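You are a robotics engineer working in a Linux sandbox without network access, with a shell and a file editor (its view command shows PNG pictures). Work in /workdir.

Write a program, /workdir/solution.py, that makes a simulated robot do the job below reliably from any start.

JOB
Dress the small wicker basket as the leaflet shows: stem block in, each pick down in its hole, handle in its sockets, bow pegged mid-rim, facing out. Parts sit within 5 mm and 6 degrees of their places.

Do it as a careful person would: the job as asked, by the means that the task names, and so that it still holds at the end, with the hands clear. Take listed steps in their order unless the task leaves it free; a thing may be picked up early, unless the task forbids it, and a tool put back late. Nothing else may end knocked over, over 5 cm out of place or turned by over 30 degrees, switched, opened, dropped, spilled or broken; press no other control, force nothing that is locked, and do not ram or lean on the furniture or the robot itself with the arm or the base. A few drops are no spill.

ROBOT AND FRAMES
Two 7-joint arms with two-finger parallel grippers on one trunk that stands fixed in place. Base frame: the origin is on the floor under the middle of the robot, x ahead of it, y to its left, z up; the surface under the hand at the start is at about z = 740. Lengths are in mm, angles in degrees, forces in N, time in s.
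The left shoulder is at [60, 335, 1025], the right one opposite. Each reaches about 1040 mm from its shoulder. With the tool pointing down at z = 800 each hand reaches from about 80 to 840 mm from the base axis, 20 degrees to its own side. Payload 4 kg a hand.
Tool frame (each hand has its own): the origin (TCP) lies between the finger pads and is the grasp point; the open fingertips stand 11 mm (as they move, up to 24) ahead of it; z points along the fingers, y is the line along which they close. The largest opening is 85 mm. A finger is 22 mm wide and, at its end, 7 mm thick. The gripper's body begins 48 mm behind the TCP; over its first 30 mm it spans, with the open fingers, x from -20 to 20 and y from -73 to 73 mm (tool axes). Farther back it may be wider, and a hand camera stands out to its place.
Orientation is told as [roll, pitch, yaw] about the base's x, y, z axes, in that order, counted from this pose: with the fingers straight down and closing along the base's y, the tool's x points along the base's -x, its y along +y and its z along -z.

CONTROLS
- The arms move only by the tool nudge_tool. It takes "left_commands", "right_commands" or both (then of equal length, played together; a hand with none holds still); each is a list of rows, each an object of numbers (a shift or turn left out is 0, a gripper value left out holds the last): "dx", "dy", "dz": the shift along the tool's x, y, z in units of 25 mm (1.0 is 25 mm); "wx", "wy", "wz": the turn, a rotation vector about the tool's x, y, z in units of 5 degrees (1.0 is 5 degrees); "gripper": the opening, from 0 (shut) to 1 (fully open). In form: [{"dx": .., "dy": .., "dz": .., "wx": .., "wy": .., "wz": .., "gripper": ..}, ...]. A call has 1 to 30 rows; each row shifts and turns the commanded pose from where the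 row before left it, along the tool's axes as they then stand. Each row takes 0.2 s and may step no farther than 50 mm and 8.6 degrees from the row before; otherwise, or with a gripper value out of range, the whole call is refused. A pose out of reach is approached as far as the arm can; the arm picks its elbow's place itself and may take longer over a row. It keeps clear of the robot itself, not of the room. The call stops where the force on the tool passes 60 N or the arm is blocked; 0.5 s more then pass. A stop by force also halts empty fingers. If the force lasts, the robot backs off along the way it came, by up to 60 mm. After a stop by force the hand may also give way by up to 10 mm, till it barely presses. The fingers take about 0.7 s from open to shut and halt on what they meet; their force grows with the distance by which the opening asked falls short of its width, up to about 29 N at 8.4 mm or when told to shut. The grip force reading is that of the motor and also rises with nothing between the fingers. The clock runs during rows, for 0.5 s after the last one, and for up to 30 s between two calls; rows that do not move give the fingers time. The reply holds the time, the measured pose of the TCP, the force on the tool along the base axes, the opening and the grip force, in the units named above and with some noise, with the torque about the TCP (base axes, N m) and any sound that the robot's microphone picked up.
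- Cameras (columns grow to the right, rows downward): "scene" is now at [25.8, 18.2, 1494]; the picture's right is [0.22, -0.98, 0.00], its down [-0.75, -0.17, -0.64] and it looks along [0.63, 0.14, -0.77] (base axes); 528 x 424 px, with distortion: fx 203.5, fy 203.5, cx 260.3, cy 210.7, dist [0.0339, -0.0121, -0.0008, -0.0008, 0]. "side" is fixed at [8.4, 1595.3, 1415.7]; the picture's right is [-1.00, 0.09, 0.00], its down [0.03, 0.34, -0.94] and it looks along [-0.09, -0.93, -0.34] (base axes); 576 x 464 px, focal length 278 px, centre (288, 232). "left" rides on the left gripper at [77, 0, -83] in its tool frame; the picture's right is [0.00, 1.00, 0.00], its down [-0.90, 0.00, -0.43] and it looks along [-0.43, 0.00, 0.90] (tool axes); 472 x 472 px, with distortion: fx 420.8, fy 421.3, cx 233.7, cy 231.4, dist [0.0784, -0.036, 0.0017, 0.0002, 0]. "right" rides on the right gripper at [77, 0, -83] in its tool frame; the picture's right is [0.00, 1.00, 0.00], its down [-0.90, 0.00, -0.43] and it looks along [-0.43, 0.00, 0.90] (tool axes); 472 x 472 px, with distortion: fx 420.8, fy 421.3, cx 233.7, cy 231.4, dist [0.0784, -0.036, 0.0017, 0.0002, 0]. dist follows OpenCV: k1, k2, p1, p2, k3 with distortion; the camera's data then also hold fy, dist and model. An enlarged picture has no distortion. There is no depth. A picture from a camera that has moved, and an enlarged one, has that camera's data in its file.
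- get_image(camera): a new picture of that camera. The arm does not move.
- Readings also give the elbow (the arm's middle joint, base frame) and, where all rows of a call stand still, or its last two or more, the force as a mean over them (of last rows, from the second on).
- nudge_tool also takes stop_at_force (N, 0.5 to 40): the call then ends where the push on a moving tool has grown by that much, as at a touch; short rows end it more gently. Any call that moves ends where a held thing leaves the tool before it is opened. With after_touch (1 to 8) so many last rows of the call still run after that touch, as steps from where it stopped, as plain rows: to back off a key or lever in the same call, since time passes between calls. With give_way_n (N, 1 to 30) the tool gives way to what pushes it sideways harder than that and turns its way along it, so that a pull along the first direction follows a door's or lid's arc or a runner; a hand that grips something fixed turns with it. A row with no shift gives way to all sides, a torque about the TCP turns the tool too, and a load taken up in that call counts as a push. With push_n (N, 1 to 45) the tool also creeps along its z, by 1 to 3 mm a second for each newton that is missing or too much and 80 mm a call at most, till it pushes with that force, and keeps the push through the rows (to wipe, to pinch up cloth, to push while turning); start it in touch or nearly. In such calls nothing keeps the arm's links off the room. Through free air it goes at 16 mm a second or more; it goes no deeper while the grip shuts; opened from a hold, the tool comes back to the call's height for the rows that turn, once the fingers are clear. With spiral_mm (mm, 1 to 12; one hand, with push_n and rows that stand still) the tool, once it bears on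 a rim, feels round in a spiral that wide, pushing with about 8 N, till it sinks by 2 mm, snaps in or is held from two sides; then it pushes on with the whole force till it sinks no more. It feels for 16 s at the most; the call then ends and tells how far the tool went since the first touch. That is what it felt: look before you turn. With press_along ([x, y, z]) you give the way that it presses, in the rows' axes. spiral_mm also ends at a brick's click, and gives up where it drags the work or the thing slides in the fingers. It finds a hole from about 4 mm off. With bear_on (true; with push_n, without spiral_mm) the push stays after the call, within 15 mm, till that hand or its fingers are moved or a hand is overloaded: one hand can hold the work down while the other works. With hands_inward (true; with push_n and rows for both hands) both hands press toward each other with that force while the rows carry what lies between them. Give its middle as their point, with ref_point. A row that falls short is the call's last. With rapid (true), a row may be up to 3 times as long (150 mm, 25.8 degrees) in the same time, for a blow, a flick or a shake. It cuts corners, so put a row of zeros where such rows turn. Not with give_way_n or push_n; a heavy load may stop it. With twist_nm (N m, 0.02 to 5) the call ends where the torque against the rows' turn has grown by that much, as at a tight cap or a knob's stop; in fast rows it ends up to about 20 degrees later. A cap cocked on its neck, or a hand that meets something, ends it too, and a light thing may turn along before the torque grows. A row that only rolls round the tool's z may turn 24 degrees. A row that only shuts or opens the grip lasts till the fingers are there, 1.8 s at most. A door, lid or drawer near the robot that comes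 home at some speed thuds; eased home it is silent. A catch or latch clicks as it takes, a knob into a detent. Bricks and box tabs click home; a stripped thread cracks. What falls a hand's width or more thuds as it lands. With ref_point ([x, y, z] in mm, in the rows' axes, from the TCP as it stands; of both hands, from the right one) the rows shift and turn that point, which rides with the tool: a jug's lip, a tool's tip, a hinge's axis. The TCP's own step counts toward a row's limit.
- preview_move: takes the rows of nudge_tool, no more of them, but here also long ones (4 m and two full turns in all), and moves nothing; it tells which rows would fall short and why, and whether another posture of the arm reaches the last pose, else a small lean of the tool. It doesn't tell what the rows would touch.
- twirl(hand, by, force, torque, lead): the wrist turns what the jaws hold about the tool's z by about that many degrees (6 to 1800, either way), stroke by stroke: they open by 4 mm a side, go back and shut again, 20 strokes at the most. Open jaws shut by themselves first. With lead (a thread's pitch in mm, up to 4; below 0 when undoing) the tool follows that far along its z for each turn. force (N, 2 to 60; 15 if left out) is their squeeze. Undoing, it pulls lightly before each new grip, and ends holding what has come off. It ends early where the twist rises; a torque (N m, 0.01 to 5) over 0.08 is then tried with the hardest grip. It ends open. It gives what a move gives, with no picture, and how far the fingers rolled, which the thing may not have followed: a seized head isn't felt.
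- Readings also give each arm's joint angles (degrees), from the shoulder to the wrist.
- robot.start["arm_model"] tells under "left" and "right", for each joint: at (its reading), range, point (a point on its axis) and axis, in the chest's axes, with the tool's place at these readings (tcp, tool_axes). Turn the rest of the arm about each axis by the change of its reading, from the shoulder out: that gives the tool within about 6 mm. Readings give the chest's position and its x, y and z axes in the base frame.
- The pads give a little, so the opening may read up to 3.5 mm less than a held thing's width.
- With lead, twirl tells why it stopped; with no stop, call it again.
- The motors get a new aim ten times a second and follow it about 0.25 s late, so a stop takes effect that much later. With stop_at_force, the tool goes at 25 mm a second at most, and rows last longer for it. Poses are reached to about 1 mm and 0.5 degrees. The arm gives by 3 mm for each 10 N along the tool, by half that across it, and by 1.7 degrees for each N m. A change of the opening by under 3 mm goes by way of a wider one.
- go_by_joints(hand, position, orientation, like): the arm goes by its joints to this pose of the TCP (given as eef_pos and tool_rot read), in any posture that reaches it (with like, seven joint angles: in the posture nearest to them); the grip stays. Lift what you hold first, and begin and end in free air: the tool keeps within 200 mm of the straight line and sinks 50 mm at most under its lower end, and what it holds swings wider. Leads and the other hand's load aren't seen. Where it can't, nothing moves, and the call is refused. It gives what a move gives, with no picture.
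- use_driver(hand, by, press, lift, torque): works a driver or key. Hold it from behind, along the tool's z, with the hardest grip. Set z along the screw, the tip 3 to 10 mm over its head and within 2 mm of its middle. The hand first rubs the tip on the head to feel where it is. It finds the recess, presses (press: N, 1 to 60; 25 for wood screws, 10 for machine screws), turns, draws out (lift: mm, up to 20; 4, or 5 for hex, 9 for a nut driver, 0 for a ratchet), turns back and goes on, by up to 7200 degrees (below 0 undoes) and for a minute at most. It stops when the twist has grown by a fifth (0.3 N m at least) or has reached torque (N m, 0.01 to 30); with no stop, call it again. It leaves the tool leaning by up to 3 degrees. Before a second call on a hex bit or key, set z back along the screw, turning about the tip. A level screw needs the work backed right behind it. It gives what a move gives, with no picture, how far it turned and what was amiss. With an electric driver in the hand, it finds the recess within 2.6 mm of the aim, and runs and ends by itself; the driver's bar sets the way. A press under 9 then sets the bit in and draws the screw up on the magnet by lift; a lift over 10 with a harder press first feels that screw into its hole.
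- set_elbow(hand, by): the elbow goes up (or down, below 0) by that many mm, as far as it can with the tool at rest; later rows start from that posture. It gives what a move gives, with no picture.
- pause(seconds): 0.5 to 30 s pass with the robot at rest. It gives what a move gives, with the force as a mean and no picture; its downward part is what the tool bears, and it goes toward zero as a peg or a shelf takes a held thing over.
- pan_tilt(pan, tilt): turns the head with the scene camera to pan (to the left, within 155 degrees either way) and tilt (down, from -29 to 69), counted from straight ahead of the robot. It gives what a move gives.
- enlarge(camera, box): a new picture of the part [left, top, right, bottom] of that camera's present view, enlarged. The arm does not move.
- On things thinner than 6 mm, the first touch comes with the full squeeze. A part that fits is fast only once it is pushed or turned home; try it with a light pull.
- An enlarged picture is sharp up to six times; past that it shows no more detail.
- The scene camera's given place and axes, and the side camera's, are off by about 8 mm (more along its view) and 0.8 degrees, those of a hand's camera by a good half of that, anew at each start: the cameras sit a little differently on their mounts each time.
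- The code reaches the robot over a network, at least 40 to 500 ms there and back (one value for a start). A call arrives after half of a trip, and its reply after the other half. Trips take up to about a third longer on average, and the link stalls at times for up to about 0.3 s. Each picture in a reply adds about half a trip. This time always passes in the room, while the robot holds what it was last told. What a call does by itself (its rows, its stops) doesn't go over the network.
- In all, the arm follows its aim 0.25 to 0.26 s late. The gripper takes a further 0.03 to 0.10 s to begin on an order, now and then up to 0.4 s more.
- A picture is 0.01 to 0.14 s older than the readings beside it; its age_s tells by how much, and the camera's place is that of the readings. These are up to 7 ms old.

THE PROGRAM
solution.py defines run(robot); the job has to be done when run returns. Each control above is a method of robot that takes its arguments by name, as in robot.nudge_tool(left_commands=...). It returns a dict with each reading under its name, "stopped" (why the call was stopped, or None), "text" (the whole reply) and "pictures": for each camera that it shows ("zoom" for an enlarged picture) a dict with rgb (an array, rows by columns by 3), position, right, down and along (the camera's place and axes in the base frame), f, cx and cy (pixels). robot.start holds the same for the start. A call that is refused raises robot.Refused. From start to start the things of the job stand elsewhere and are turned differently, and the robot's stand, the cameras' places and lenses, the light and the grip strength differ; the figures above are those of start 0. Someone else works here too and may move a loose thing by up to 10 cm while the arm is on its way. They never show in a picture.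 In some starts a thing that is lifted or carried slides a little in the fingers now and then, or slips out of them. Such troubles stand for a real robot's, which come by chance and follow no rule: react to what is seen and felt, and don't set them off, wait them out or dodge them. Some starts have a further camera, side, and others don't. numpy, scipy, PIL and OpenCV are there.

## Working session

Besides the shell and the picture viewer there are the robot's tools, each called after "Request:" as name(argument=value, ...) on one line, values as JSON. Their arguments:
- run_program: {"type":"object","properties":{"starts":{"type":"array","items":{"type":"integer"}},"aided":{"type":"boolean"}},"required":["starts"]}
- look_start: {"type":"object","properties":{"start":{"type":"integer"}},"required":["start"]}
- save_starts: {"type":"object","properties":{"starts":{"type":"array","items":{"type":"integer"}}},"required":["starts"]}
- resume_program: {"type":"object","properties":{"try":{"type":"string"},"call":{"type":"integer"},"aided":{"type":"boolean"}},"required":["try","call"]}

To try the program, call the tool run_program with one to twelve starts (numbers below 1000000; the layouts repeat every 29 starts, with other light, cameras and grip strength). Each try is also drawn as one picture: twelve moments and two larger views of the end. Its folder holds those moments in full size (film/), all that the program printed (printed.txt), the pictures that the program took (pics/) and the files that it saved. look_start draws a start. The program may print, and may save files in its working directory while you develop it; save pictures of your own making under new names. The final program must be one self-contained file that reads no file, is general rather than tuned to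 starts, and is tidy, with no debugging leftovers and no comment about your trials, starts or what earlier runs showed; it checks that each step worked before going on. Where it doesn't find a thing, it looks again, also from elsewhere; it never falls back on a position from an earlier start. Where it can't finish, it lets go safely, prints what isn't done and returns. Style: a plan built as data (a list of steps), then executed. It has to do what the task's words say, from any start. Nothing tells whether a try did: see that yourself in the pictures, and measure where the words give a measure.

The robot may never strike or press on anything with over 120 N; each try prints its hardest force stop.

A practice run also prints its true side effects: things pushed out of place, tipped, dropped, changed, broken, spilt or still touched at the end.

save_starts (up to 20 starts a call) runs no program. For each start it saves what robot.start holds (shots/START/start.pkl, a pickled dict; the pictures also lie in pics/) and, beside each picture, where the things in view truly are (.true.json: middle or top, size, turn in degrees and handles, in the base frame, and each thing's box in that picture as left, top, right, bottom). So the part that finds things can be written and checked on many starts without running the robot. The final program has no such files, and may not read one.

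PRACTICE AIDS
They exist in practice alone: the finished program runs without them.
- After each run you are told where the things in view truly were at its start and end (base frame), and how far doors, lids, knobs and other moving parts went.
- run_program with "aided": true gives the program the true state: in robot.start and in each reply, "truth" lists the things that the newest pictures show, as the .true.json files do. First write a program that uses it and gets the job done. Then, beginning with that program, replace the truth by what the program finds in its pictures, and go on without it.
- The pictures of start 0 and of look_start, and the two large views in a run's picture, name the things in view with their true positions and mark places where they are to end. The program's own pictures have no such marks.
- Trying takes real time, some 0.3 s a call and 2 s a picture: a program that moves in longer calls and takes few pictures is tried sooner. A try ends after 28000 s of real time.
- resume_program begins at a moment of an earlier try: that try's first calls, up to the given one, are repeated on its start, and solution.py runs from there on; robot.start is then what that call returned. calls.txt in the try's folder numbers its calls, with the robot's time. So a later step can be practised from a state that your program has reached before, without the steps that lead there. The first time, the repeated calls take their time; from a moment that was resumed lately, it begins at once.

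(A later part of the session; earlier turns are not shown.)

View /workdir/tmp/a.png

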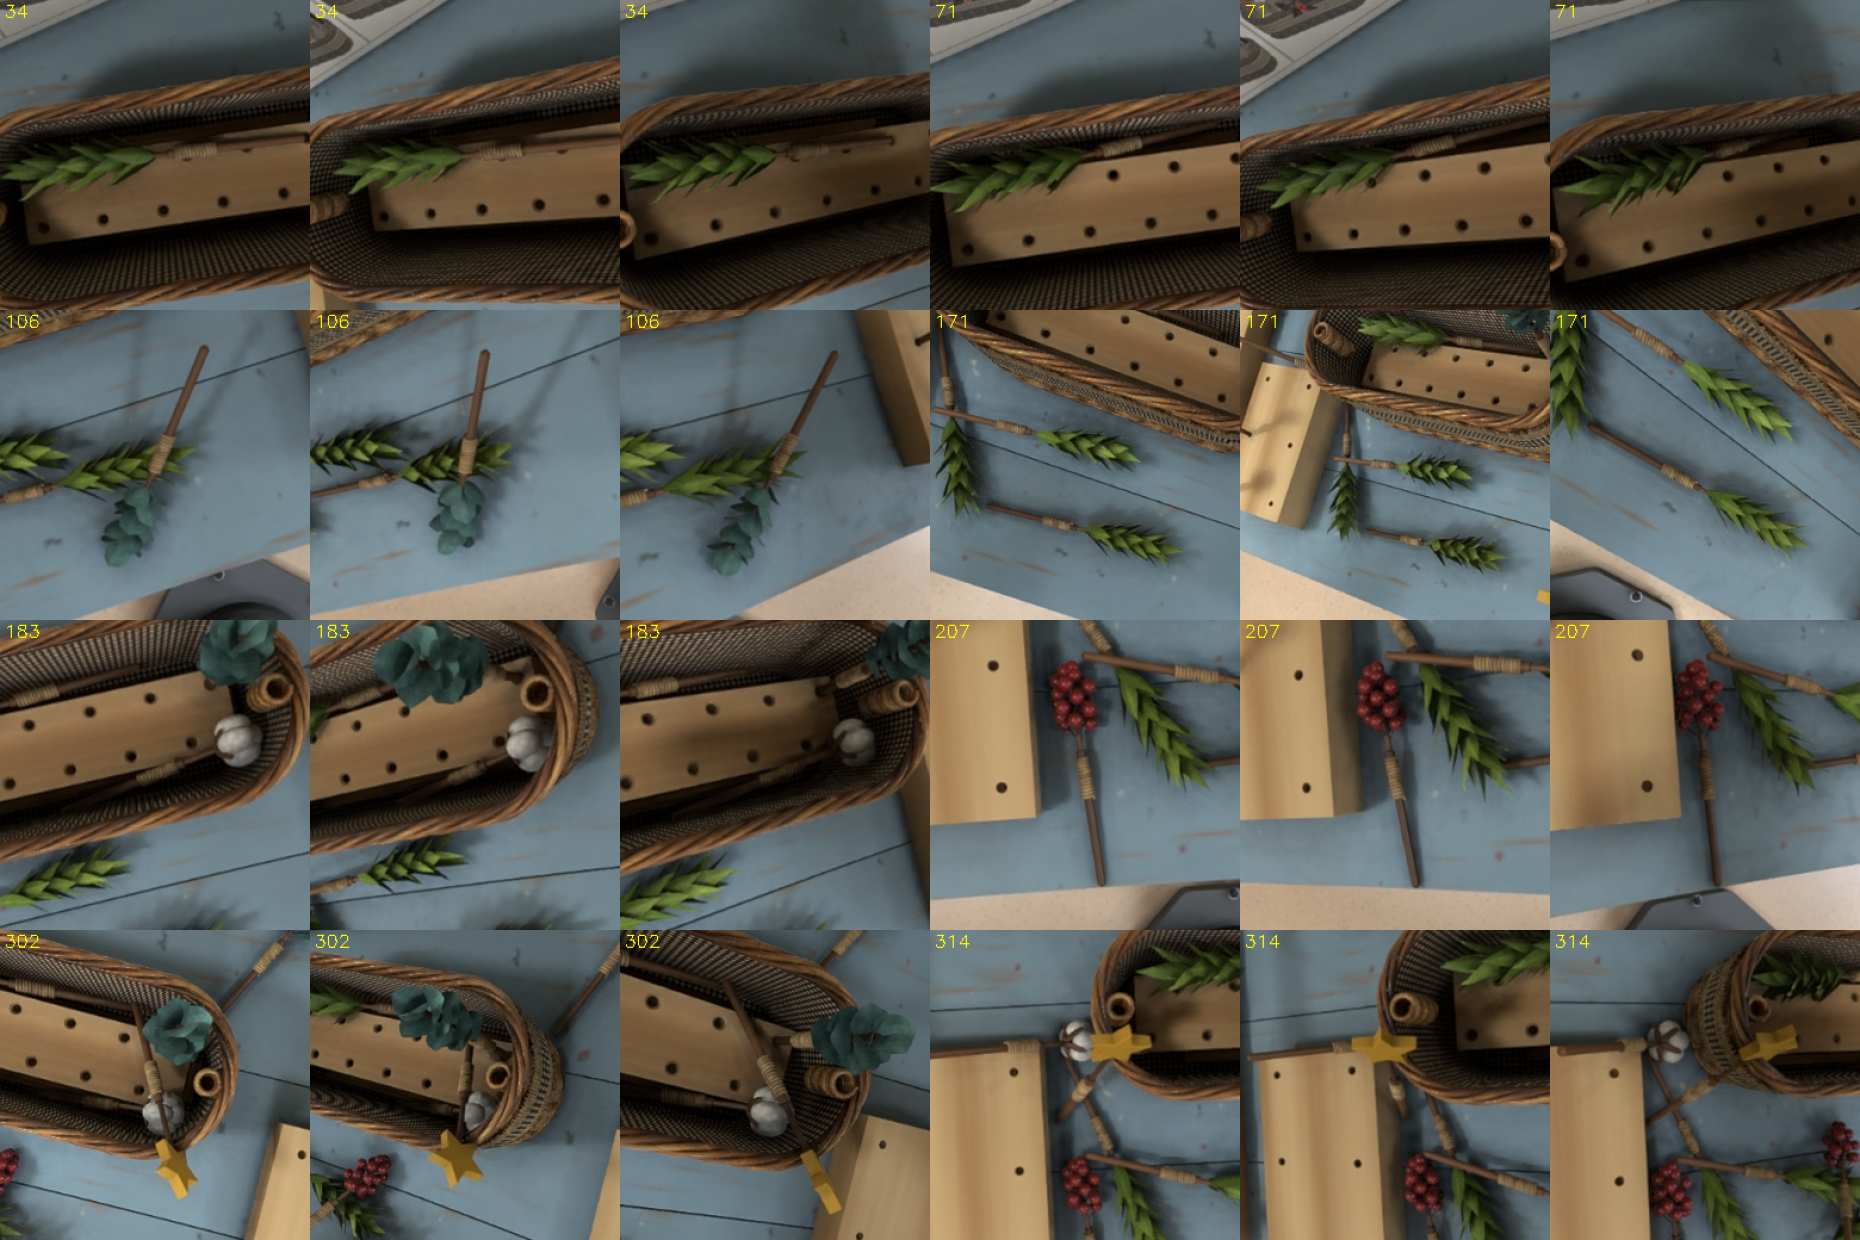

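```bash
cd /workdir; wc -l src/*.py; cat mk.sh; cat src/a_base.py src/b_robot.py src/c_parts.py
```

```text
  193 src/a_base.py
  201 src/b_robot.py
  131 src/c_parts.py
  257 src/d_vision.py
  177 src/d_vision2.py
  358 src/e_room.py
  723 src/f_job.py
   61 src/g_plan.py
 2101 total
#!/bin/bash
# mk.sh [RUN STEP]
cd /workdir; cat src/*.py dev/log.py ${DEV:-dev/none.py} > solution.py
if [ -n "$1" ]; then sed -i "s/^RESUME=None/RESUME=('$1',$2)/" solution.py; fi
python -c "import ast;ast.parse(open('solution.py').read())"
"""Dress the small wicker basket: stem block, twelve picks, handle and bow.

Lengths are in mm and angles in degrees. A pose is a 4 x 4 matrix in the base frame.
"""
import copy
import itertools
from contextlib import suppress
from dataclasses import dataclass
from functools import cache, cached_property

import cv2
import numpy as np
from scipy import ndimage
from scipy.optimize import least_squares
from scipy.spatial import KDTree
from scipy.spatial.distance import cdist
from scipy.spatial.transform import Rotation


def note(*words):
    pass


class Trouble(Exception):
    """A step did not work."""


class OutOfReach(Trouble):
    """A hand cannot get to a pose."""


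# ---------------------------------------------------------------- geometry

UP = np.array([0.0, 0.0, 1.0])
TOOL_DOWN = np.diag([-1.0, 1.0, -1.0])


def norm(vectors):
    return np.linalg.norm(vectors, axis=-1)


def unit(vector):
    return np.asarray(vector, float) / np.linalg.norm(vector)


def wrap(angle, period=360):
    return (angle + period / 2) % period - period / 2


def heading(vector):
    return np.degrees(np.arctan2(vector[1], vector[0]))


def level(angle):
    """The level unit vector with this heading."""
    return np.array([np.cos(np.radians(angle)), np.sin(np.radians(angle)), 0.0])


def spin(vector):
    return Rotation.from_rotvec(vector, degrees=True).as_matrix()


def spin_of(matrix):
    return Rotation.from_matrix(matrix).as_rotvec(degrees=True)


def pose_of(place, axes=np.eye(3)):
    pose = np.eye(4)
    pose[:3, :3], pose[:3, 3] = axes, place
    return pose


def standing(x, y, z, yaw):
    """The pose of an upright thing."""
    return pose_of([x, y, z], spin(UP * yaw))


def yaw_of(pose):
    return heading(pose[:3, 0])


def inverse(pose):
    return np.linalg.inv(pose)


def placed(pose, points):
    return np.asarray(points, float) @ pose[:3, :3].T + pose[:3, 3]


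def shifted(pose, shift):
    return pose_of(pose[:3, 3] + shift, pose[:3, :3])


def turned(point, turn):
    """The pose that turns about a point by a rotation vector."""
    return pose_of(point - spin(turn) @ point, spin(turn))


def turn_between(first, second):
    return spin_of(first[:3, :3].T @ second[:3, :3])


def tilt_of(pose):
    return np.degrees(np.arccos(np.clip(pose[2, 2], -1, 1)))


def between(first, second, share):
    return pose_of(first[:3, 3] * (1 - share) + second[:3, 3] * share,
                   first[:3, :3] @ spin(turn_between(first, second) * share))


def leaning(toward, tilt):
    """Tool axes: fingers down but swung toward a heading, the hand's camera on that side."""
    swing = Rotation.from_euler("ZY", [toward, -tilt], degrees=True)
    return swing.as_matrix() @ np.diag([1.0, -1.0, -1.0])


def grid(first, second):
    """All pairs of two ranges, as an array of rows by columns by 2."""
    return np.stack(np.meshgrid(first, second, indexing="ij"), -1)


def at_height(points, z):
    points = np.asarray(points, float)
    return np.concatenate([points[..., :2], np.full(points.shape[:-1] + (1,), z, float)], -1)


# ---------------------------------------------------------------- pictures

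class View:
    """A picture with its camera; `mount` corrects the camera's given place and axes."""

    def __init__(self, picture, mount=np.zeros(6)):
        self.picture = picture
        self.rgb = np.ascontiguousarray(picture["rgb"][..., :3])
        given = np.array([picture[key] for key in ("right", "down", "along")], float).T
        left, _, right = np.linalg.svd(given)
        given = left @ right
        self.place = np.asarray(picture["position"], float) + given @ mount[:3]
        self.axes = given @ spin(mount[3:])
        self.focal = np.array([picture["f"], picture.get("fy", picture["f"])], float)
        self.middle = np.array([picture["cx"], picture["cy"]], float)
        self.size = np.array(self.rgb.shape[1::-1])
        self.lens = picture.get("dist")

    @cached_property
    def cast(self):
        """The warmth of the coolest stretch of the picture, which is the table's paint."""
        coarse = self.rgb[::6, ::6].reshape(-1, 3) + 4.0
        coarse = coarse[coarse.max(1) >= np.percentile(coarse.max(1), 30)]
        return np.percentile(np.log(coarse[:, 0] / coarse[:, 2]), 10)

    def within(self, pose):
        """The same view, with its camera told in the frame of this pose."""
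        view = copy.copy(self)
        view.place, view.axes = placed(inverse(pose), self.place), pose[:3, :3].T @ self.axes
        return view

    def project(self, points):
        local = (np.asarray(points, float) - self.place) @ self.axes
        depth = np.maximum(local[..., 2], 1.0)
        x, y = local[..., 0] / depth, local[..., 1] / depth
        if self.lens is not None:
            k1, k2, p1, p2, k3 = self.lens
            rr = np.minimum(x * x + y * y, 3.0)
            gain = 1 + rr * (k1 + rr * (k2 + rr * k3))
            x, y = (x * gain + 2 * p1 * x * y + p2 * (rr + 2 * x * x),
                    y * gain + 2 * p2 * x * y + p1 * (rr + 2 * y * y))
        return np.stack([x, y], -1) * self.focal + self.middle

    def shows(self, points, border=3):
        pixels = self.project(points)
        return np.all((pixels > border) & (pixels < self.size - 1 - border), -1)

    def colours(self, points):
        """The colours seen at an array of points."""
        pixels = self.project(points)
        image = self.rgb.astype(np.float32)
        return np.stack([ndimage.map_coordinates(image[..., channel], [pixels[..., 1], pixels[..., 0]],
                                                 order=1, mode="nearest")
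                         for channel in range(3)], -1)

    def tones_of(self, colours):
        """Warmth (0 on the table's paint, 0.8 on wood), greenness and lightness."""
        red, green, blue = np.moveaxis(np.log(colours + 4), -1, 0)
        return np.stack([red - blue - self.cast, green - (red + blue) / 2, (red + green + blue) / 3], -1)

    def tones(self, points):
        return self.tones_of(self.colours(points))

    def wood(self, points):
        """From 0 where the table or something grey is seen to 1 where wood or wicker is."""
        return np.clip((self.tones(points)[..., 0] - 0.3) / 0.35, 0, 1)


# ---------------------------------------------------------------- the robot

UPPER_ARM, FOREARM, HAND_LENGTH = 421.0, 314.0, 310.0
FULL_OPENING = 85.0
CAMERA_PLACE = np.array([77.0, 0.0, -83.0])
CAMERA_ALONG = np.array([-0.4292, 0.0, 0.9032])
CAMERA_DOWN_TILT = 25
EASY_POSTURE = [0, 10, 0, 80, 0, 90, 0]


class Rig:
    """The robot, its newest readings and what is known of its cameras' mounts."""

    def __init__(self, robot):
        self.robot = robot
        self.reading = dict(robot.start)
        self.scene_frame = robot.start["pictures"]["scene"]
        self.arms = [Arm(self, "left", 1), Arm(self, "right", -1)]

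    def call(self, control, **arguments):
        try:
            reply = getattr(self.robot, control)(**arguments)
        except self.robot.Refused as refusal:
            raise Trouble(f"{control} was refused: {refusal}") from refusal
        self.reading.update(reply)
        return reply

    def picture(self, camera, box=None):
        if box is None:
            return self.call("get_image", camera=camera)["pictures"][camera]
        return self.call("enlarge", camera=camera, box=box)["pictures"]["zoom"]

    def scene_view(self, points, mount=np.zeros(6)):
        """The head camera's picture, enlarged round these points."""
        whole = View(self.scene_frame, mount)
        pixels = whole.project(np.reshape(points, (-1, 3)))
        low, high = pixels.min(0), pixels.max(0)
        half = whole.size * np.clip(np.max((high - low + 4) / whole.size), 1 / 6, 1) / 2
        middle = np.clip((low + high) / 2, half, whole.size - half)
        box = [int(round(edge)) for edge in (*(middle - half), *(middle + half))]
        return View(self.picture("scene", box), mount)


class Arm:
    def __init__(self, rig, name, side):
        self.rig, self.name, self.side = rig, name, side
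        self.shoulder = np.array([60.0, 335.0 * side, 1025.0])
        self.rest = pose_of([340, 500 * side, 1150], leaning(0, 10))
        self.mount = np.zeros(6)
        self.scene_mount = np.zeros(6)
        self.aim = self.pose
        self.unreached = []
        self.opening = FULL_OPENING
        self.held = None
        self.hold = None
        self.held_width = 0.0

    def read(self, key):
        return np.array(self.rig.reading[f"{self.name}_{key}"], float)

    @property
    def pose(self):
        turn = Rotation.from_euler("xyz", self.read("tool_rot"), degrees=True)
        return pose_of(self.read("eef_pos"), turn.as_matrix() @ TOOL_DOWN)

    @property
    def width(self):
        return float(self.read("gripper_width"))

    @property
    def twisted(self):
        """Whether the shoulder or the wrist has flipped, so that the joints are near their stops."""
        angles = self.read("joint angles")
        return np.abs(angles[[0, 2, 4]]).max() > (130 if self.held else 85) or angles[5] < 0

    def wrist_and_elbow(self, pose):
        """Their places from the shoulder for a pose, with the elbow at its highest."""
        wrist = pose[:3, 3] - HAND_LENGTH * pose[:3, 2] - self.shoulder
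        along, distance = unit(wrist), np.clip(norm(wrist), 250, 730)
        foot = (UPPER_ARM ** 2 - FOREARM ** 2 + distance ** 2) / (2 * distance)
        return wrist, along * foot + unit(UP - along * along[2]) * np.sqrt(UPPER_ARM ** 2 - foot ** 2)

    def reach(self, pose):
        """How far inside the arm's easy range a pose lies, roughly in mm."""
        for other in self.unreached:
            if norm(other[:3, 3] - pose[:3, 3]) < 25 and norm(turn_between(other, pose)) < 12:
                return -30
        wrist, elbow = self.wrist_and_elbow(pose)
        forearm = unit(wrist - elbow) @ pose[:3, :3]
        bend, roll = np.degrees(np.arccos(forearm[2])), abs(heading(forearm))
        return min(720 - norm(wrist), norm(wrist) - 290, 5 * (112 - bend), 5 * (bend - 20), 3 * (160 - roll))

    def lift_elbow(self):
        sag = self.shoulder + self.wrist_and_elbow(self.pose)[1] - self.read("elbow")
        if norm(sag) > 60 and sag[2] > 5:
            with suppress(Trouble):
                self.rig.call("set_elbow", hand=self.name, by=float(sag[2]) + 5)
                self.aim = self.pose

    def rows(self, path, step, turn):
        rows, last = [], self.aim
        for pose in path:
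            shift, swing = pose[:3, 3] - last[:3, 3], turn_between(last, pose)
            count = int(np.ceil(max(norm(shift) / step, norm(swing[:2]) / turn, norm(swing) / 8.4, 1)))
            for index in range(count):
                axes = last[:3, :3] @ spin(swing * index / count)
                values = np.r_[shift @ axes / 25, swing / 5] / count
                rows.append(dict(zip(("dx", "dy", "dz", "wx", "wy", "wz"), np.round(values, 4).tolist())))
            last = pose
        return rows

    def send(self, rows, **options):
        """Plays rows and tells why they were stopped, if they were."""
        for first in range(0, len(rows), 30):
            stop = self.rig.call("nudge_tool", **{f"{self.name}_commands": rows[first:first + 30]},
                                 **options)["stopped"]
            if stop:
                self.aim = self.pose
                self.check_hold(stop)
                return stop
        return None

    def check_hold(self, stop=None):
        if self.held and ("left the" in (stop or "") or self.width < min(0.4 * self.held_width, 3.0)):
            thing, self.held = self.held, None
            thing.pose, thing.lost = self.pose @ self.hold, True
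            note("SLIP", stop, self.width, self.pose[:3, 3], thing.pose[:3, 3])
            raise Trouble(f"the {thing.kind} left the fingers")

    def move(self, *path, step=45, turn=8):
        """Moves through free air."""
        stop = self.send(self.rows(path, step, turn))
        if stop:
            raise Trouble(f"the {self.name} hand did not arrive: {stop}")
        self.aim = path[-1]
        self.check_hold()
        if norm(self.pose[:3, 3] - self.aim[:3, 3]) > 15 or norm(turn_between(self.pose, self.aim)) > 8:
            self.unreached += [] if self.twisted else [self.aim]
            self.aim = self.pose
            raise OutOfReach(f"the {self.name} hand fell short")

    def wait(self, rows=1):
        self.send([{"dx": 0.0}] * rows)

    def feel(self, goal, force, step=5):
        """Moves slowly toward a pose and tells whether a touch ended the move."""
        if self.send(self.rows([goal], step, 2), stop_at_force=force):
            return True
        self.aim = goal
        self.check_hold()
        return False

    def load(self):
        """The weight that the tool bears, in N."""
        self.wait(3)
        return -self.read("wrist_force")[2]

    def probe(self, sway):
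        """Sways the hand to both sides; gives the torque (N m) with which its load is held from below."""
        middle, torques = self.aim, []
        for sign in (1, -1):
            self.move(shifted(middle, sway * sign))
            torques.append(self.read("moment") @ np.cross(UP, unit(sway)))
        self.move(middle)
        note("probe", np.array(torques) * 100)
        return abs(torques[0] - torques[1])

    def joints_to(self, pose, posture):
        angles = Rotation.from_matrix(pose[:3, :3] @ TOOL_DOWN).as_euler("xyz", degrees=True)
        stop = self.rig.call("go_by_joints", hand=self.name, position=pose[:3, 3].tolist(),
                             orientation=angles.tolist(), like=list(posture))["stopped"]
        self.aim = self.pose if stop else pose
        self.check_hold(stop)
        if stop:
            raise Trouble(f"the {self.name} hand did not arrive: {stop}")

    def settle(self, pose, points=np.zeros(3), tolerance=0.6):
        """Takes up a near pose exactly, judged by points that ride with the tool."""
        aim = pose
        for _ in range(3):
            self.joints_to(aim, self.read("joint angles").tolist())
            errors = np.atleast_2d(placed(pose, points) - placed(self.pose, points))
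            if norm(errors[:, :2]).max() < tolerance:
                return
            aim = shifted(aim, 0.6 * errors.mean(0))

    def grip(self, opening):
        self.opening = float(np.clip(opening, 0, FULL_OPENING))
        self.send([{"gripper": self.opening / FULL_OPENING}])
        return self.width

    def view(self):
        self.wait()
        return View(self.rig.picture(self.name), self.mount)


def viewing(point, distance, axes):
    """The tool pose at which the hand's camera looks at a point."""
    return pose_of(point - axes @ (CAMERA_PLACE + CAMERA_ALONG * distance), axes)


# ---------------------------------------------------------------- the kit
# A thing's frame has its origin at the middle of its foot; x points from front to back.
# The bow's origin is the top of its peg's slot.

TABLE = 740.0
BLOCK = np.array([56.0, 252.0, 45.0])
RACK = np.array([190.0, 116.0, 40.0])
HOLDER = np.array([312.0, 36.0, 34.0])
STAND = np.array([60.0, 90.0, 12.0])
RIM_TOP, RIM_RADIUS, RIM_STRAIGHT = 110.0, 56.0, 98.0
HANDLE_TOP, HANDLE_SPAN = 195.0, 141.0
KNOB = 24.0
PEG_LEG = np.array([-11.0, 0.0, -12.0])
STEM = 6.0
LENGTHS = {"berry": 155, "cotton": 149, "star": 166, "eucalyptus": 171, "willow": 205}

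RACK_FEET = np.array([(x, y, 10.0) for x in (-75, 0, 75) for y in (-38, 38)])
HANDLE_IN_HOLDER = pose_of([0, 0, 8.0])
BOW_ON_STAND = pose_of([0, 0, 111.0])

# The leaflet: the block's back row and its front row, each from left to right.
BLOCK_HOLES = np.array([(18, 94.5 - 42 * index, 45) for index in range(6)]
                       + [(-18, 115.5 - 42 * index, 45) for index in range(6)])
LEAFLET = ["eucalyptus", "willow", "willow", "willow", "willow", "eucalyptus",
           "berry", "cotton", "star", "star", "cotton", "berry"]
HOLE_DEPTH, SOCKET_DEPTH = 35.0, 33.0
BLOCK_SEAT = pose_of([0, 0, 6.0])
HANDLE_SEATS = [standing(0, 0, 105 - SOCKET_DEPTH, yaw) for yaw in (-90, 90)]
BOW_SEAT = pose_of([-RIM_RADIUS, 0, RIM_TOP])


def rectangle(size, grow=0.0, pitch=4.0):
    """Points along the outline of a box's top, and the outward directions there."""
    points, normals = [], []
    for axis, sign in itertools.product((0, 1), (-1, 1)):
        normal, along = np.eye(3)[axis] * sign, np.eye(3)[1 - axis]
        reach = size[1 - axis] / 2 + grow - pitch
        for offset in np.linspace(-reach, reach, int(2 * reach / pitch) + 1):
            points.append(normal * (size[axis] / 2 + grow) + along * offset + UP * size[2])
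            normals.append(normal)
    return np.array(points), np.array(normals)


def oval(radius, z, pitch=4.0):
    """Points along the basket's rim at this radius, and the outward directions there."""
    points, normals = [], []
    for sign in (-1, 1):
        for y in np.arange(-RIM_STRAIGHT, RIM_STRAIGHT, pitch):
            points.append([sign * radius, sign * y, z])
            normals.append([sign, 0, 0])
        for angle in np.arange(0, 180, np.degrees(pitch / radius)):
            points.append(sign * (level(angle) * radius + [0, RIM_STRAIGHT, 0]) + UP * z)
            normals.append(sign * level(angle))
    return np.array(points), np.array(normals, float)


def filled(size, pitch=4.0):
    """Points all over a box's top."""
    spans = [np.linspace(-side / 2 + pitch / 2, side / 2 - pitch / 2, int(side / pitch)) for side in size[:2]]
    return at_height(grid(*spans).reshape(-1, 2), size[2])


def balls(points, radius):
    """Rows of (x, y, z, radius)."""
    points = np.reshape(points, (-1, 3))
    return np.c_[points, np.full(len(points), radius, float)]


def box_balls(size, radius=10):
    return np.vstack([balls(at_height(filled(size, 1.6 * radius), z), radius)
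                      for z in np.arange(size[2] - radius, 0, -2 * radius)])


def head_balls(kind, *parts):
    return np.array([(0, y, LENGTHS[kind] - depth, radius) for y, depth, radius in parts], float)


def handle_line():
    """Points along the handle, from one peg's tip to the other's."""
    arch = [(HANDLE_SPAN * np.cos(angle), 0, 50 + (HANDLE_TOP - 50) * np.sin(angle) ** 0.8)
            for angle in np.linspace(0, np.pi, 47)[1:-1]]
    leg = np.array([(HANDLE_SPAN, 0, z) for z in range(6, 62, 9)])
    return np.vstack([leg, arch, leg[::-1] * [-1, 1, 1]])


HEADS = {
    "willow": head_balls("willow", (0, 12, 9), (0, 28, 19), (0, 44, 20), (0, 60, 20), (0, 78, 16)),
    "eucalyptus": head_balls("eucalyptus", (0, 16, 16), (0, 33, 18.5), (0, 52, 18)),
    "berry": head_balls("berry", (0, 17, 16.5), (0, 25, 15)),
    "cotton": head_balls("cotton", (0, 16.5, 16.5)),
    "star": head_balls("star", (0, 4, 4), (0, 11, 6), (0, 20, 7), (-8, 17, 6), (8, 17, 6),
                       (-15, 15, 4), (15, 15, 4), (-9, 31, 5), (9, 31, 5)),
}
SHAPES = {
    "block": box_balls(BLOCK), "rack": box_balls(RACK), "holder": box_balls(HOLDER),
    "stand": np.vstack([box_balls(STAND, 8),
                        balls([(0, y, z) for y in range(-24, 25, 12) for z in range(21, 106, 12)], 7)]),
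    "basket": np.vstack([balls(oval(RIM_RADIUS, RIM_TOP - 6, 6)[0], 6)]
                        + [balls(oval(RIM_RADIUS - 8 + z / 16, z, 11)[0], 6) for z in (88, 70, 52, 34, 14)]),
    "handle": balls(handle_line(), 7),
    "bow": np.vstack([balls([UP * KNOB], 9), balls([(x, 0, z) for x in (-8, 8) for z in range(-45, 10, 9)], 6),
                      balls([(-16, y, z) for y in range(-32, 33, 16) for z in (-20, -38, -56, -74)], 9)]),
    **{kind: np.vstack([balls([UP * z for z in range(4, LENGTHS[kind] - 25, 8)], 3.5), head])
       for kind, head in HEADS.items()},
}


@dataclass(eq=False)
class Thing:
    """`home` is where it stood in the kit; `lost` says that it has to be looked for."""
    kind: str
    pose: np.ndarray
    home: np.ndarray
    support: "Thing" = None
    lost: bool = False

    @property
    def at_home(self):
        return np.allclose(self.pose, self.home)

    def balls(self, pose=None):
        shape = SHAPES[self.kind]
        return np.c_[placed(self.pose if pose is None else pose, shape[:, :3]), shape[:, 3]]


def lying(kind, toward):
    """The axes of a pick that lies on the table with its tip toward a heading."""
    rise = 0 if kind == "star" else np.degrees(14 / (LENGTHS[kind] - 25))
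    return spin(UP * toward) @ spin([0, rise - 90, 0])
```

```bash
cd /workdir; cat src/e_room.py
```

```text
# ---------------------------------------------------------------- keeping clear

def fingertip(opening):
    """How far the fingertips stand ahead of the TCP."""
    return np.interp(opening, [35, 56, 70, 85], [24, 20, 16, 11])


@cache
def hand_boxes(opening):
    """The hand as boxes in the tool frame: their middles and half sizes."""
    inner, tip = opening / 2, fingertip(opening)
    finger = [(-11, 11, inner, inner + 6.5, tip - 7, tip), (-11, 11, inner, inner + 13, tip - 39, tip - 7),
              (-20, 20, inner, inner + 32, tip - 70, tip - 41)]
    spans = finger + [(x0, x1, -y1, -y0, z0, z1) for x0, x1, y0, y1, z0, z1 in finger] + [
        (-20, 20, -68, 68, -95, -48), (-38, 38, -38, 38, -130, -95), (-55, -30, -20, 20, -125, -80),
        (35, 100, -15, 15, -118, -80), (-45, 82, -52, 52, -165, -130), (-46, 46, -46, 46, -350, -165)]
    spans = np.reshape(spans, (-1, 3, 2))
    return spans.mean(2), (spans[..., 1] - spans[..., 0]) / 2


def table_gap(pose, opening):
    middles, halves = hand_boxes(opening)
    return (pose[2, 3] + middles @ pose[2, :3] - halves @ np.abs(pose[2, :3])).min() - TABLE


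def hand_gap(pose, opening, obstacles):
    """The least distance from the hand to some balls."""
    middles, halves = hand_boxes(opening)
    local = (obstacles[:, :3] - pose[:3, 3]) @ pose[:3, :3]
    near = (np.abs(local[:, 0]) < 135) & (np.abs(local[:, 1]) < 105) & (local[:, 2] < 62)
    beyond = np.abs(local[near, None] - middles) - halves
    return (norm(beyond.clip(0)) + beyond.max(2).clip(max=0) - obstacles[near, 3:]).min(initial=20)


def ball_gap(first, second):
    low, high = first[:, :3].min(0) - 55, first[:, :3].max(0) + 55
    second = second[np.all((second[:, :3] > low) & (second[:, :3] < high), 1)]
    return (cdist(first[:, :3], second[:, :3]) - first[:, 3:] - second[:, 3]).min(initial=20)


def gap_at(arm, pose, obstacles):
    """The least distance from the hand, and what it holds, to the obstacles and the table."""
    opening = round(arm.width)
    gap = min(hand_gap(pose, opening, obstacles), table_gap(pose, opening))
    if arm.held is None:
        return gap
    load = arm.held.balls(pose @ arm.hold)
    return min(gap, ball_gap(load, obstacles), (load[:, 2] - load[:, 3]).min() - TABLE)


def poses_along(path, pitch=12):
    for first, second in zip(path, path[1:]):
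        count = int((norm(second[:3, 3] - first[:3, 3]) + 2.5 * norm(turn_between(first, second))) / pitch) + 1
        for share in np.arange(1, count + 1) / count:
            yield between(first, second, share)


def detours(arm, start, goal):
    """Ways from one pose to another, as lists of poses, the shortest first."""
    middle = between(start, goal, 0.5)
    facing = heading(middle[:3, 3] - arm.shoulder)
    middles = [middle] + [pose_of(middle[:3, 3], leaning(facing, tilt)) for tilt in (20, 0, 40)]
    asides = [np.zeros(3)] + [level(angle) * size for size in (60, 130) for angle in range(0, 360, 45)]
    options = [(0, [goal])]
    for rise, aside, (rank, middle) in itertools.product((0, 35, 70, 120, 180), asides, enumerate(middles)):
        top = max(start[2, 3], goal[2, 3]) + rise
        path = [shifted(pose, UP * (top - pose[2, 3])) for pose in (start, shifted(middle, aside), goal)]
        cost = 1 + rise + norm(aside) + 90 * min(rank, 1) + rank
        options += [(cost, path + [goal]), (cost + 60, [path[0], path[1], goal]),
                    (cost + 60, path[1:] + [goal]), (cost + 100, [path[1], goal])]
    return [path for _, path in sorted(options, key=lambda option: option[0])]


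def route(arm, goal, obstacles):
    """Waypoints to a pose that keep the hand and its load clear and in reach."""
    start = arm.aim
    ends = [(pose[:3, 3], gap_at(arm, pose, obstacles)) for pose in (start, goal)]

    def passable(path, margin, slope, least_reach):
        if min(map(arm.reach, path)) < least_reach:
            return False
        for pose in poses_along([start] + path):
            needed = min(margin, *(gap - 1.5 + slope * norm(pose[:3, 3] - place) for place, gap in ends))
            if arm.reach(pose) < least_reach or gap_at(arm, pose, obstacles) < needed:
                return False
        return True

    paths = detours(arm, start, goal)
    for margin, slope, least_reach in ((14, 0.12, 8), (7, 0.03, -8), (3, -0.03, -12)):
        least_reach = min(least_reach, arm.reach(start) - 3, arm.reach(goal) - 3)
        for path in paths:
            if passable(path, margin, slope, least_reach):
                return path
        note("route loosened")
    raise OutOfReach(f"no free way for the {arm.name} hand")


def aloft(arm, pose):
    """The pose raised high over the things, and drawn in as far as the arm needs for that."""
    pose = shifted(pose, UP * max(0, (1190 if arm.held else 1130) - pose[2, 3]))
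    inward = unit(at_height(arm.shoulder - pose[:3, 3], 0))
    return max((shifted(pose, inward * distance) for distance in (0, 40, -40, 80, -80, 130)),
               key=lambda option: min(arm.reach(option), 15))


def way_out(thing, obstacles):
    """The direction in which a thing is best drawn out from among the others."""
    axis = thing.pose[:3, 2]
    ways = [UP] + [way for way in (unit(UP + axis), axis) if way[2] > 0.3 and tilt_of(thing.pose) > 5]
    return max(ways, key=lambda way: sum(
        min(3, ball_gap(thing.balls(shifted(thing.pose, way * distance)), obstacles))
        for distance in range(5, 70, 8)))


# ---------------------------------------------------------------- choosing poses

@dataclass(eq=False)
class Pinch:
    """A way to hold a thing, in the thing's frame. A `straight` one is entered along the fingers."""
    tool: np.ndarray
    point: np.ndarray
    width: float
    cost: float
    room: float = 16
    straight: bool = False


@dataclass(eq=False)
class Move:
    """A thing's way in one hand to a seat on a base, or without a base to a place on the table.

    `drop` is the height over the seat at which it is let go; the hand comes and leaves by `ways`.
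    """
    arm: Arm
    thing: Thing
    pinch: Pinch
    base: Thing
    seat: np.ndarray
    drop: float
    ways: tuple
    misses: int = 0

    @property
    def goal(self):
        return self.base.pose @ self.seat if self.base else self.seat


# The height and width that are pinched, how far ahead of the TCP, and the hand's headings.
ALL_ROUND = tuple(range(-100, 101, 10))
GRIPS = {
    "block": (42, 56, 14, (-90, 90)), "handle": (HANDLE_TOP, 14, 10, (0, 180)),
    "bow": (KNOB, 17, 16, range(-40, 41, 10)),
    "willow": (180, 40, 12, ALL_ROUND), "eucalyptus": (149, 36, 14, ALL_ROUND),
    "berry": (138, 33, 15, ALL_ROUND), "cotton": (132, 33, 15, ALL_ROUND), "star": (151, 38, 15, (0, 180)),
}
DROPS = {"block": range(20, 46, 2), "handle": (0,), "bow": (0,), **dict.fromkeys(LENGTHS, range(0, 25, 3))}


def ahead_for(depth, tilt):
    """How far ahead of the TCP a point lies when tilted fingers reach this deep past it."""
    return fingertip(0) - (depth - 11 * np.sin(np.radians(abs(tilt)))) / np.cos(np.radians(tilt))


@cache
def upright_pinches(kind):
    height, width, ahead, headings = GRIPS[kind]
    sways = range(-40, 41, 10) if kind == "handle" else (0,)
    pinches = []
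    for toward, tilt, sway in itertools.product(headings, range(0, 51, 5), sways):
        axes = spin(level(toward) * sway) @ leaning(toward, tilt)
        cost = 0.05 * abs(tilt - 10) + 0.15 * abs(sway)
        if kind == "bow":
            ahead, cost = ahead_for(12 if abs(toward) <= 10 else 9, tilt), cost + 0.03 * abs(toward)
        pinches.append(Pinch(pose_of(UP * height - axes[:, 2] * ahead, axes), UP * height, width, cost,
                             10 if kind == "block" else 16))
    return pinches


@cache
def fallen_pinches(kind):
    """Pinches from all sides, on a pick's head or on its stem."""
    height, width, ahead, _ = GRIPS[kind]
    pinches = []
    for toward in range(0, 360, 15):
        for tilt in range(-60, 61, 10) if kind != "star" else ():
            axes = leaning(toward, tilt)
            pinches.append(Pinch(pose_of(UP * height - axes[:, 2] * ahead, axes), UP * height, width + 2,
                                 2 + 0.05 * abs(tilt), 20))
        for up, tilt, side, depth in itertools.product(range(15, height - 20, 10), range(40, 141, 10),
                                                       (1, -1), (12, 7, 3.5)):
            axes = leaning(toward, tilt * side)
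            tool = pose_of(UP * up - axes[:, 2] * ahead_for(depth, 90 - tilt), axes)
            if hand_gap(tool, STEM, HEADS[kind]) > 5:
                pinches.append(Pinch(tool, UP * up, STEM,
                                     5 - depth / 3 + 0.03 * (height - up) + 0.03 * abs(tilt - 50), 18, True))
    return pinches


def hand_way(pose, opening, straight, obstacles):
    """The gap that the hand keeps on its better way to or from a pose, and that way."""
    ways = [-pose[:3, 2]] if straight else [UP, -pose[:3, 2]]
    gaps = []
    for way in ways:
        gaps.append(min(hand_gap(shifted(pose, way * distance), opening, obstacles)
                        for distance in (0, 15, 35, 60)))
        if gaps[-1] > 3:
            break
    return max(gaps), ways[np.argmax(gaps)]


def ending(arms, tool, pinch, drops, obstacles):
    """How a pinch can end at a tool pose: (score, each arm's reach, drop, the way out), or None."""
    if tool[2, 2] > -0.3:
        return None
    reaches = [min(60, *(arm.reach(shifted(tool, UP * rise)) for rise in (0, 60, 115))) for arm in arms]
    if max(reaches) < 0 or hand_gap(shifted(tool, UP * max(drops)), pinch.width + 6, obstacles) < -1:
        return None
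    options = []
    for drop in drops:
        pose = shifted(tool, UP * drop)
        gap = min(table_gap(pose, pinch.width), hand_gap(pose, pinch.width, obstacles),
                  hand_gap(pose, pinch.width + 6, obstacles))
        if gap > -1:
            free, way = hand_way(pose, pinch.width + 6, pinch.straight, obstacles)
            gap = min(gap, free, hand_gap(shifted(pose, UP * 25), pinch.width, obstacles))
        if gap > -1:
            options.append((1.5 * min(gap, 3) - 0.4 * drop, reaches, drop, way))
        if gap > 3:
            break
    return max(options, key=lambda option: option[0], default=None)


def plan_move(arms, thing, pinches, base, seats, obstacles):
    """The best way to take a thing so that it can go to one of the seats, or None."""
    best, best_score, endings = None, -np.inf, {}
    for pinch in sorted(pinches, key=lambda pinch: pinch.cost):
        start, opening = thing.pose @ pinch.tool, pinch.width + pinch.room
        if start[2, 2] > -0.45 or 16.7 - pinch.cost < best_score or table_gap(start, pinch.width) < 0.3:
            continue
        reaches = [min(arm.reach(start), arm.reach(shifted(start, UP * 70))) for arm in arms]
        if max(reaches) < 0 or hand_gap(start, opening, obstacles) < 0.5:
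            continue
        gap, way = hand_way(start, opening, pinch.straight, obstacles)
        if gap < 0.5:
            continue
        for seat in seats:
            tool = (base.pose @ seat if base else seat) @ pinch.tool
            key = (pinch.width, (tool.round(2) + 0.0).tobytes())
            if key not in endings:
                endings[key] = ending(arms, tool, pinch, DROPS[thing.kind], obstacles)
            if endings[key]:
                score, there, drop, way_back = endings[key]
                both = np.minimum(reaches, there)
                score += 0.5 * min(gap, 10) + 0.12 * both.max() - pinch.cost
                if both.max() >= 0 and score > best_score:
                    best = Move(arms[both.argmax()], thing, pinch, base, seat, drop, (way, way_back))
                    best_score = score
    return best


def plan_look(arm, point, distance, toward, lean, obstacles):
    """A pose from which the hand's camera looks at a point: straight down, turned by the vector `lean`."""
    wanted, options = spin(lean) @ -UP, []
    for share, swing, tip in itertools.product((1, 0.7, 0.4, 0) if any(lean) else (0,),
                                               range(-90, 91, 15), range(-40, 41, 10)):
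        axes = spin(np.multiply(lean, share)) @ leaning(toward + swing, CAMERA_DOWN_TILT + tip)
        off = np.degrees(np.arccos(np.clip(axes @ CAMERA_ALONG @ wanted, -1, 1)))
        options += [(abs(swing) / 3 + 2.5 * off + abs(extra) / 3, axes, extra) for extra in (0, 40, -30, 90, 140)]
    for _, axes, extra in sorted(options, key=lambda option: option[0]):
        pose = viewing(point, distance + extra, axes)
        if arm.reach(pose) > 20 and gap_at(arm, pose, obstacles) > 15:
            return pose
    raise OutOfReach(f"the {arm.name} camera cannot be brought over {np.round(point)}")


def fingertip_at(point, axes):
    """The tool pose at which the middle of the shut fingers' end is at a point."""
    return pose_of(point - axes[:, 2] * fingertip(0), axes)


def plan_touch(arm, point, obstacles):
    """A pose at which the shut fingers' end lies on a point."""
    options = []
    for toward, tilt in itertools.product(range(-90, 91, 15), range(0, 46, 5)):
        axes = leaning(toward, tilt)
        pose = fingertip_at(point + axes[:, 0] * min(tilt, 7), axes)
        reach = min(arm.reach(shifted(pose, UP * rise)) for rise in (0, 70))
        gap = min(hand_gap(shifted(pose, UP * rise), 0, obstacles) for rise in (-4, 25))
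        turn = norm(turn_between(arm.aim, pose))
        if reach > 0 and gap > 0:
            options.append((min(gap, 8) + 0.1 * min(reach, 30) - 0.15 * tilt - 0.02 * turn, pose))
    if not options:
        raise OutOfReach(f"the fingers cannot be brought to {np.round(point)}")
    return max(options, key=lambda option: option[0])[1]


def plan_hook(arm, block, obstacles):
    """A pose at which the shut fingers reach just behind the block's back edge."""
    options = []
    for along, tilt in itertools.product(range(-100, 101, 25), range(0, 41, 10)):
        axes = leaning(0, tilt)
        edge = [BLOCK[0] / 2 + 2.5 + tilt / 7, along, BLOCK[2] - 8]
        pose = block.pose @ fingertip_at(edge + axes[:, 0] * 11, axes)
        gap = min(hand_gap(shifted(pose, UP * rise), 0, obstacles) for rise in (0, 20, 45))
        options.append((min(gap, 3) + 0.3 * min(arm.reach(pose), 10) - 0.04 * abs(along), pose))
    return max(options, key=lambda option: option[0])[1]


def plan_poke(arm, bow, obstacles):
    """A pose at which the shut fingers' front edge lies on the outer leg of the bow's peg."""
    options = []
    for tilt in range(20, 46, 5):
        axes = leaning(0, tilt)
        pose = bow @ fingertip_at(PEG_LEG - axes[:, 0] * 11, axes)
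        options.append((min(hand_gap(pose, 0, obstacles), 4) + 0.3 * min(arm.reach(pose), 20)
                        - 0.05 * abs(tilt - 30), pose))
    return max(options, key=lambda option: option[0])[1]


def plan_showing(arm, tip, length, spots, backdrop, obstacles):
    """Up to three poses that show a held rod to the head camera from different sides."""
    rod = tip + UP * np.linspace(-12, length, 6)[:, None]

    def shown(pose):
        if arm.reach(pose) < 15:
            return False
        points = placed(pose @ arm.hold, rod)
        side = np.cross(unit(points[-1] - points[0]), unit(backdrop.place - points[0]))
        around = points[:, None] + unit(side) * np.arange(-20, 21, 4)[:, None]
        if norm(side) < 0.4 or not backdrop.shows(around).all() or backdrop.wood(around).mean() > 0.06:
            return False
        sights = points[[1, -1], None] + unit(backdrop.place - points[0]) * np.arange(20, 420, 15)[:, None]
        return hand_gap(pose, round(arm.width), balls(sights, 0)) > 6 and gap_at(arm, pose, obstacles) > 12

    upright = inverse(arm.hold)[:3, :3]
    best = (-1, [])
    for spot in spots:
        facing = heading(spot - (arm.shoulder + backdrop.place) / 2)
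        poses = {}
        for swing, share in itertools.product(range(-90, 91, 15), (0.3, 0, 0.65, 1, -0.4)):
            toward = facing + swing
            tilted = spin(UP * (toward - heading(upright[:, 1]) - 90)) @ upright
            axes = between(pose_of(spot, leaning(toward, 0)), pose_of(spot, tilted), share)[:3, :3]
            pose = pose_of(spot - axes @ placed(arm.hold, tip), axes)
            if swing not in poses and shown(pose):
                poses[swing] = pose
        for first, last in itertools.combinations(sorted(poses), 2):
            middle = min(poses, key=lambda swing: abs(2 * swing - first - last))
            score = min(last - first, 120) - 0.1 * (abs(first) + abs(last)) - 0.2 * abs(2 * middle - first - last)
            if score > best[0]:
                best = (score, [poses[swing] for swing in sorted({first, middle, last})])
        if best[0] > 100:
            break
    if best[0] < 35:
        raise Trouble(f"the {arm.held.kind} cannot be shown to the head camera")
    return sorted((best[1], best[1][::-1]), key=lambda poses: norm(turn_between(arm.aim, poses[0])))[0]
```

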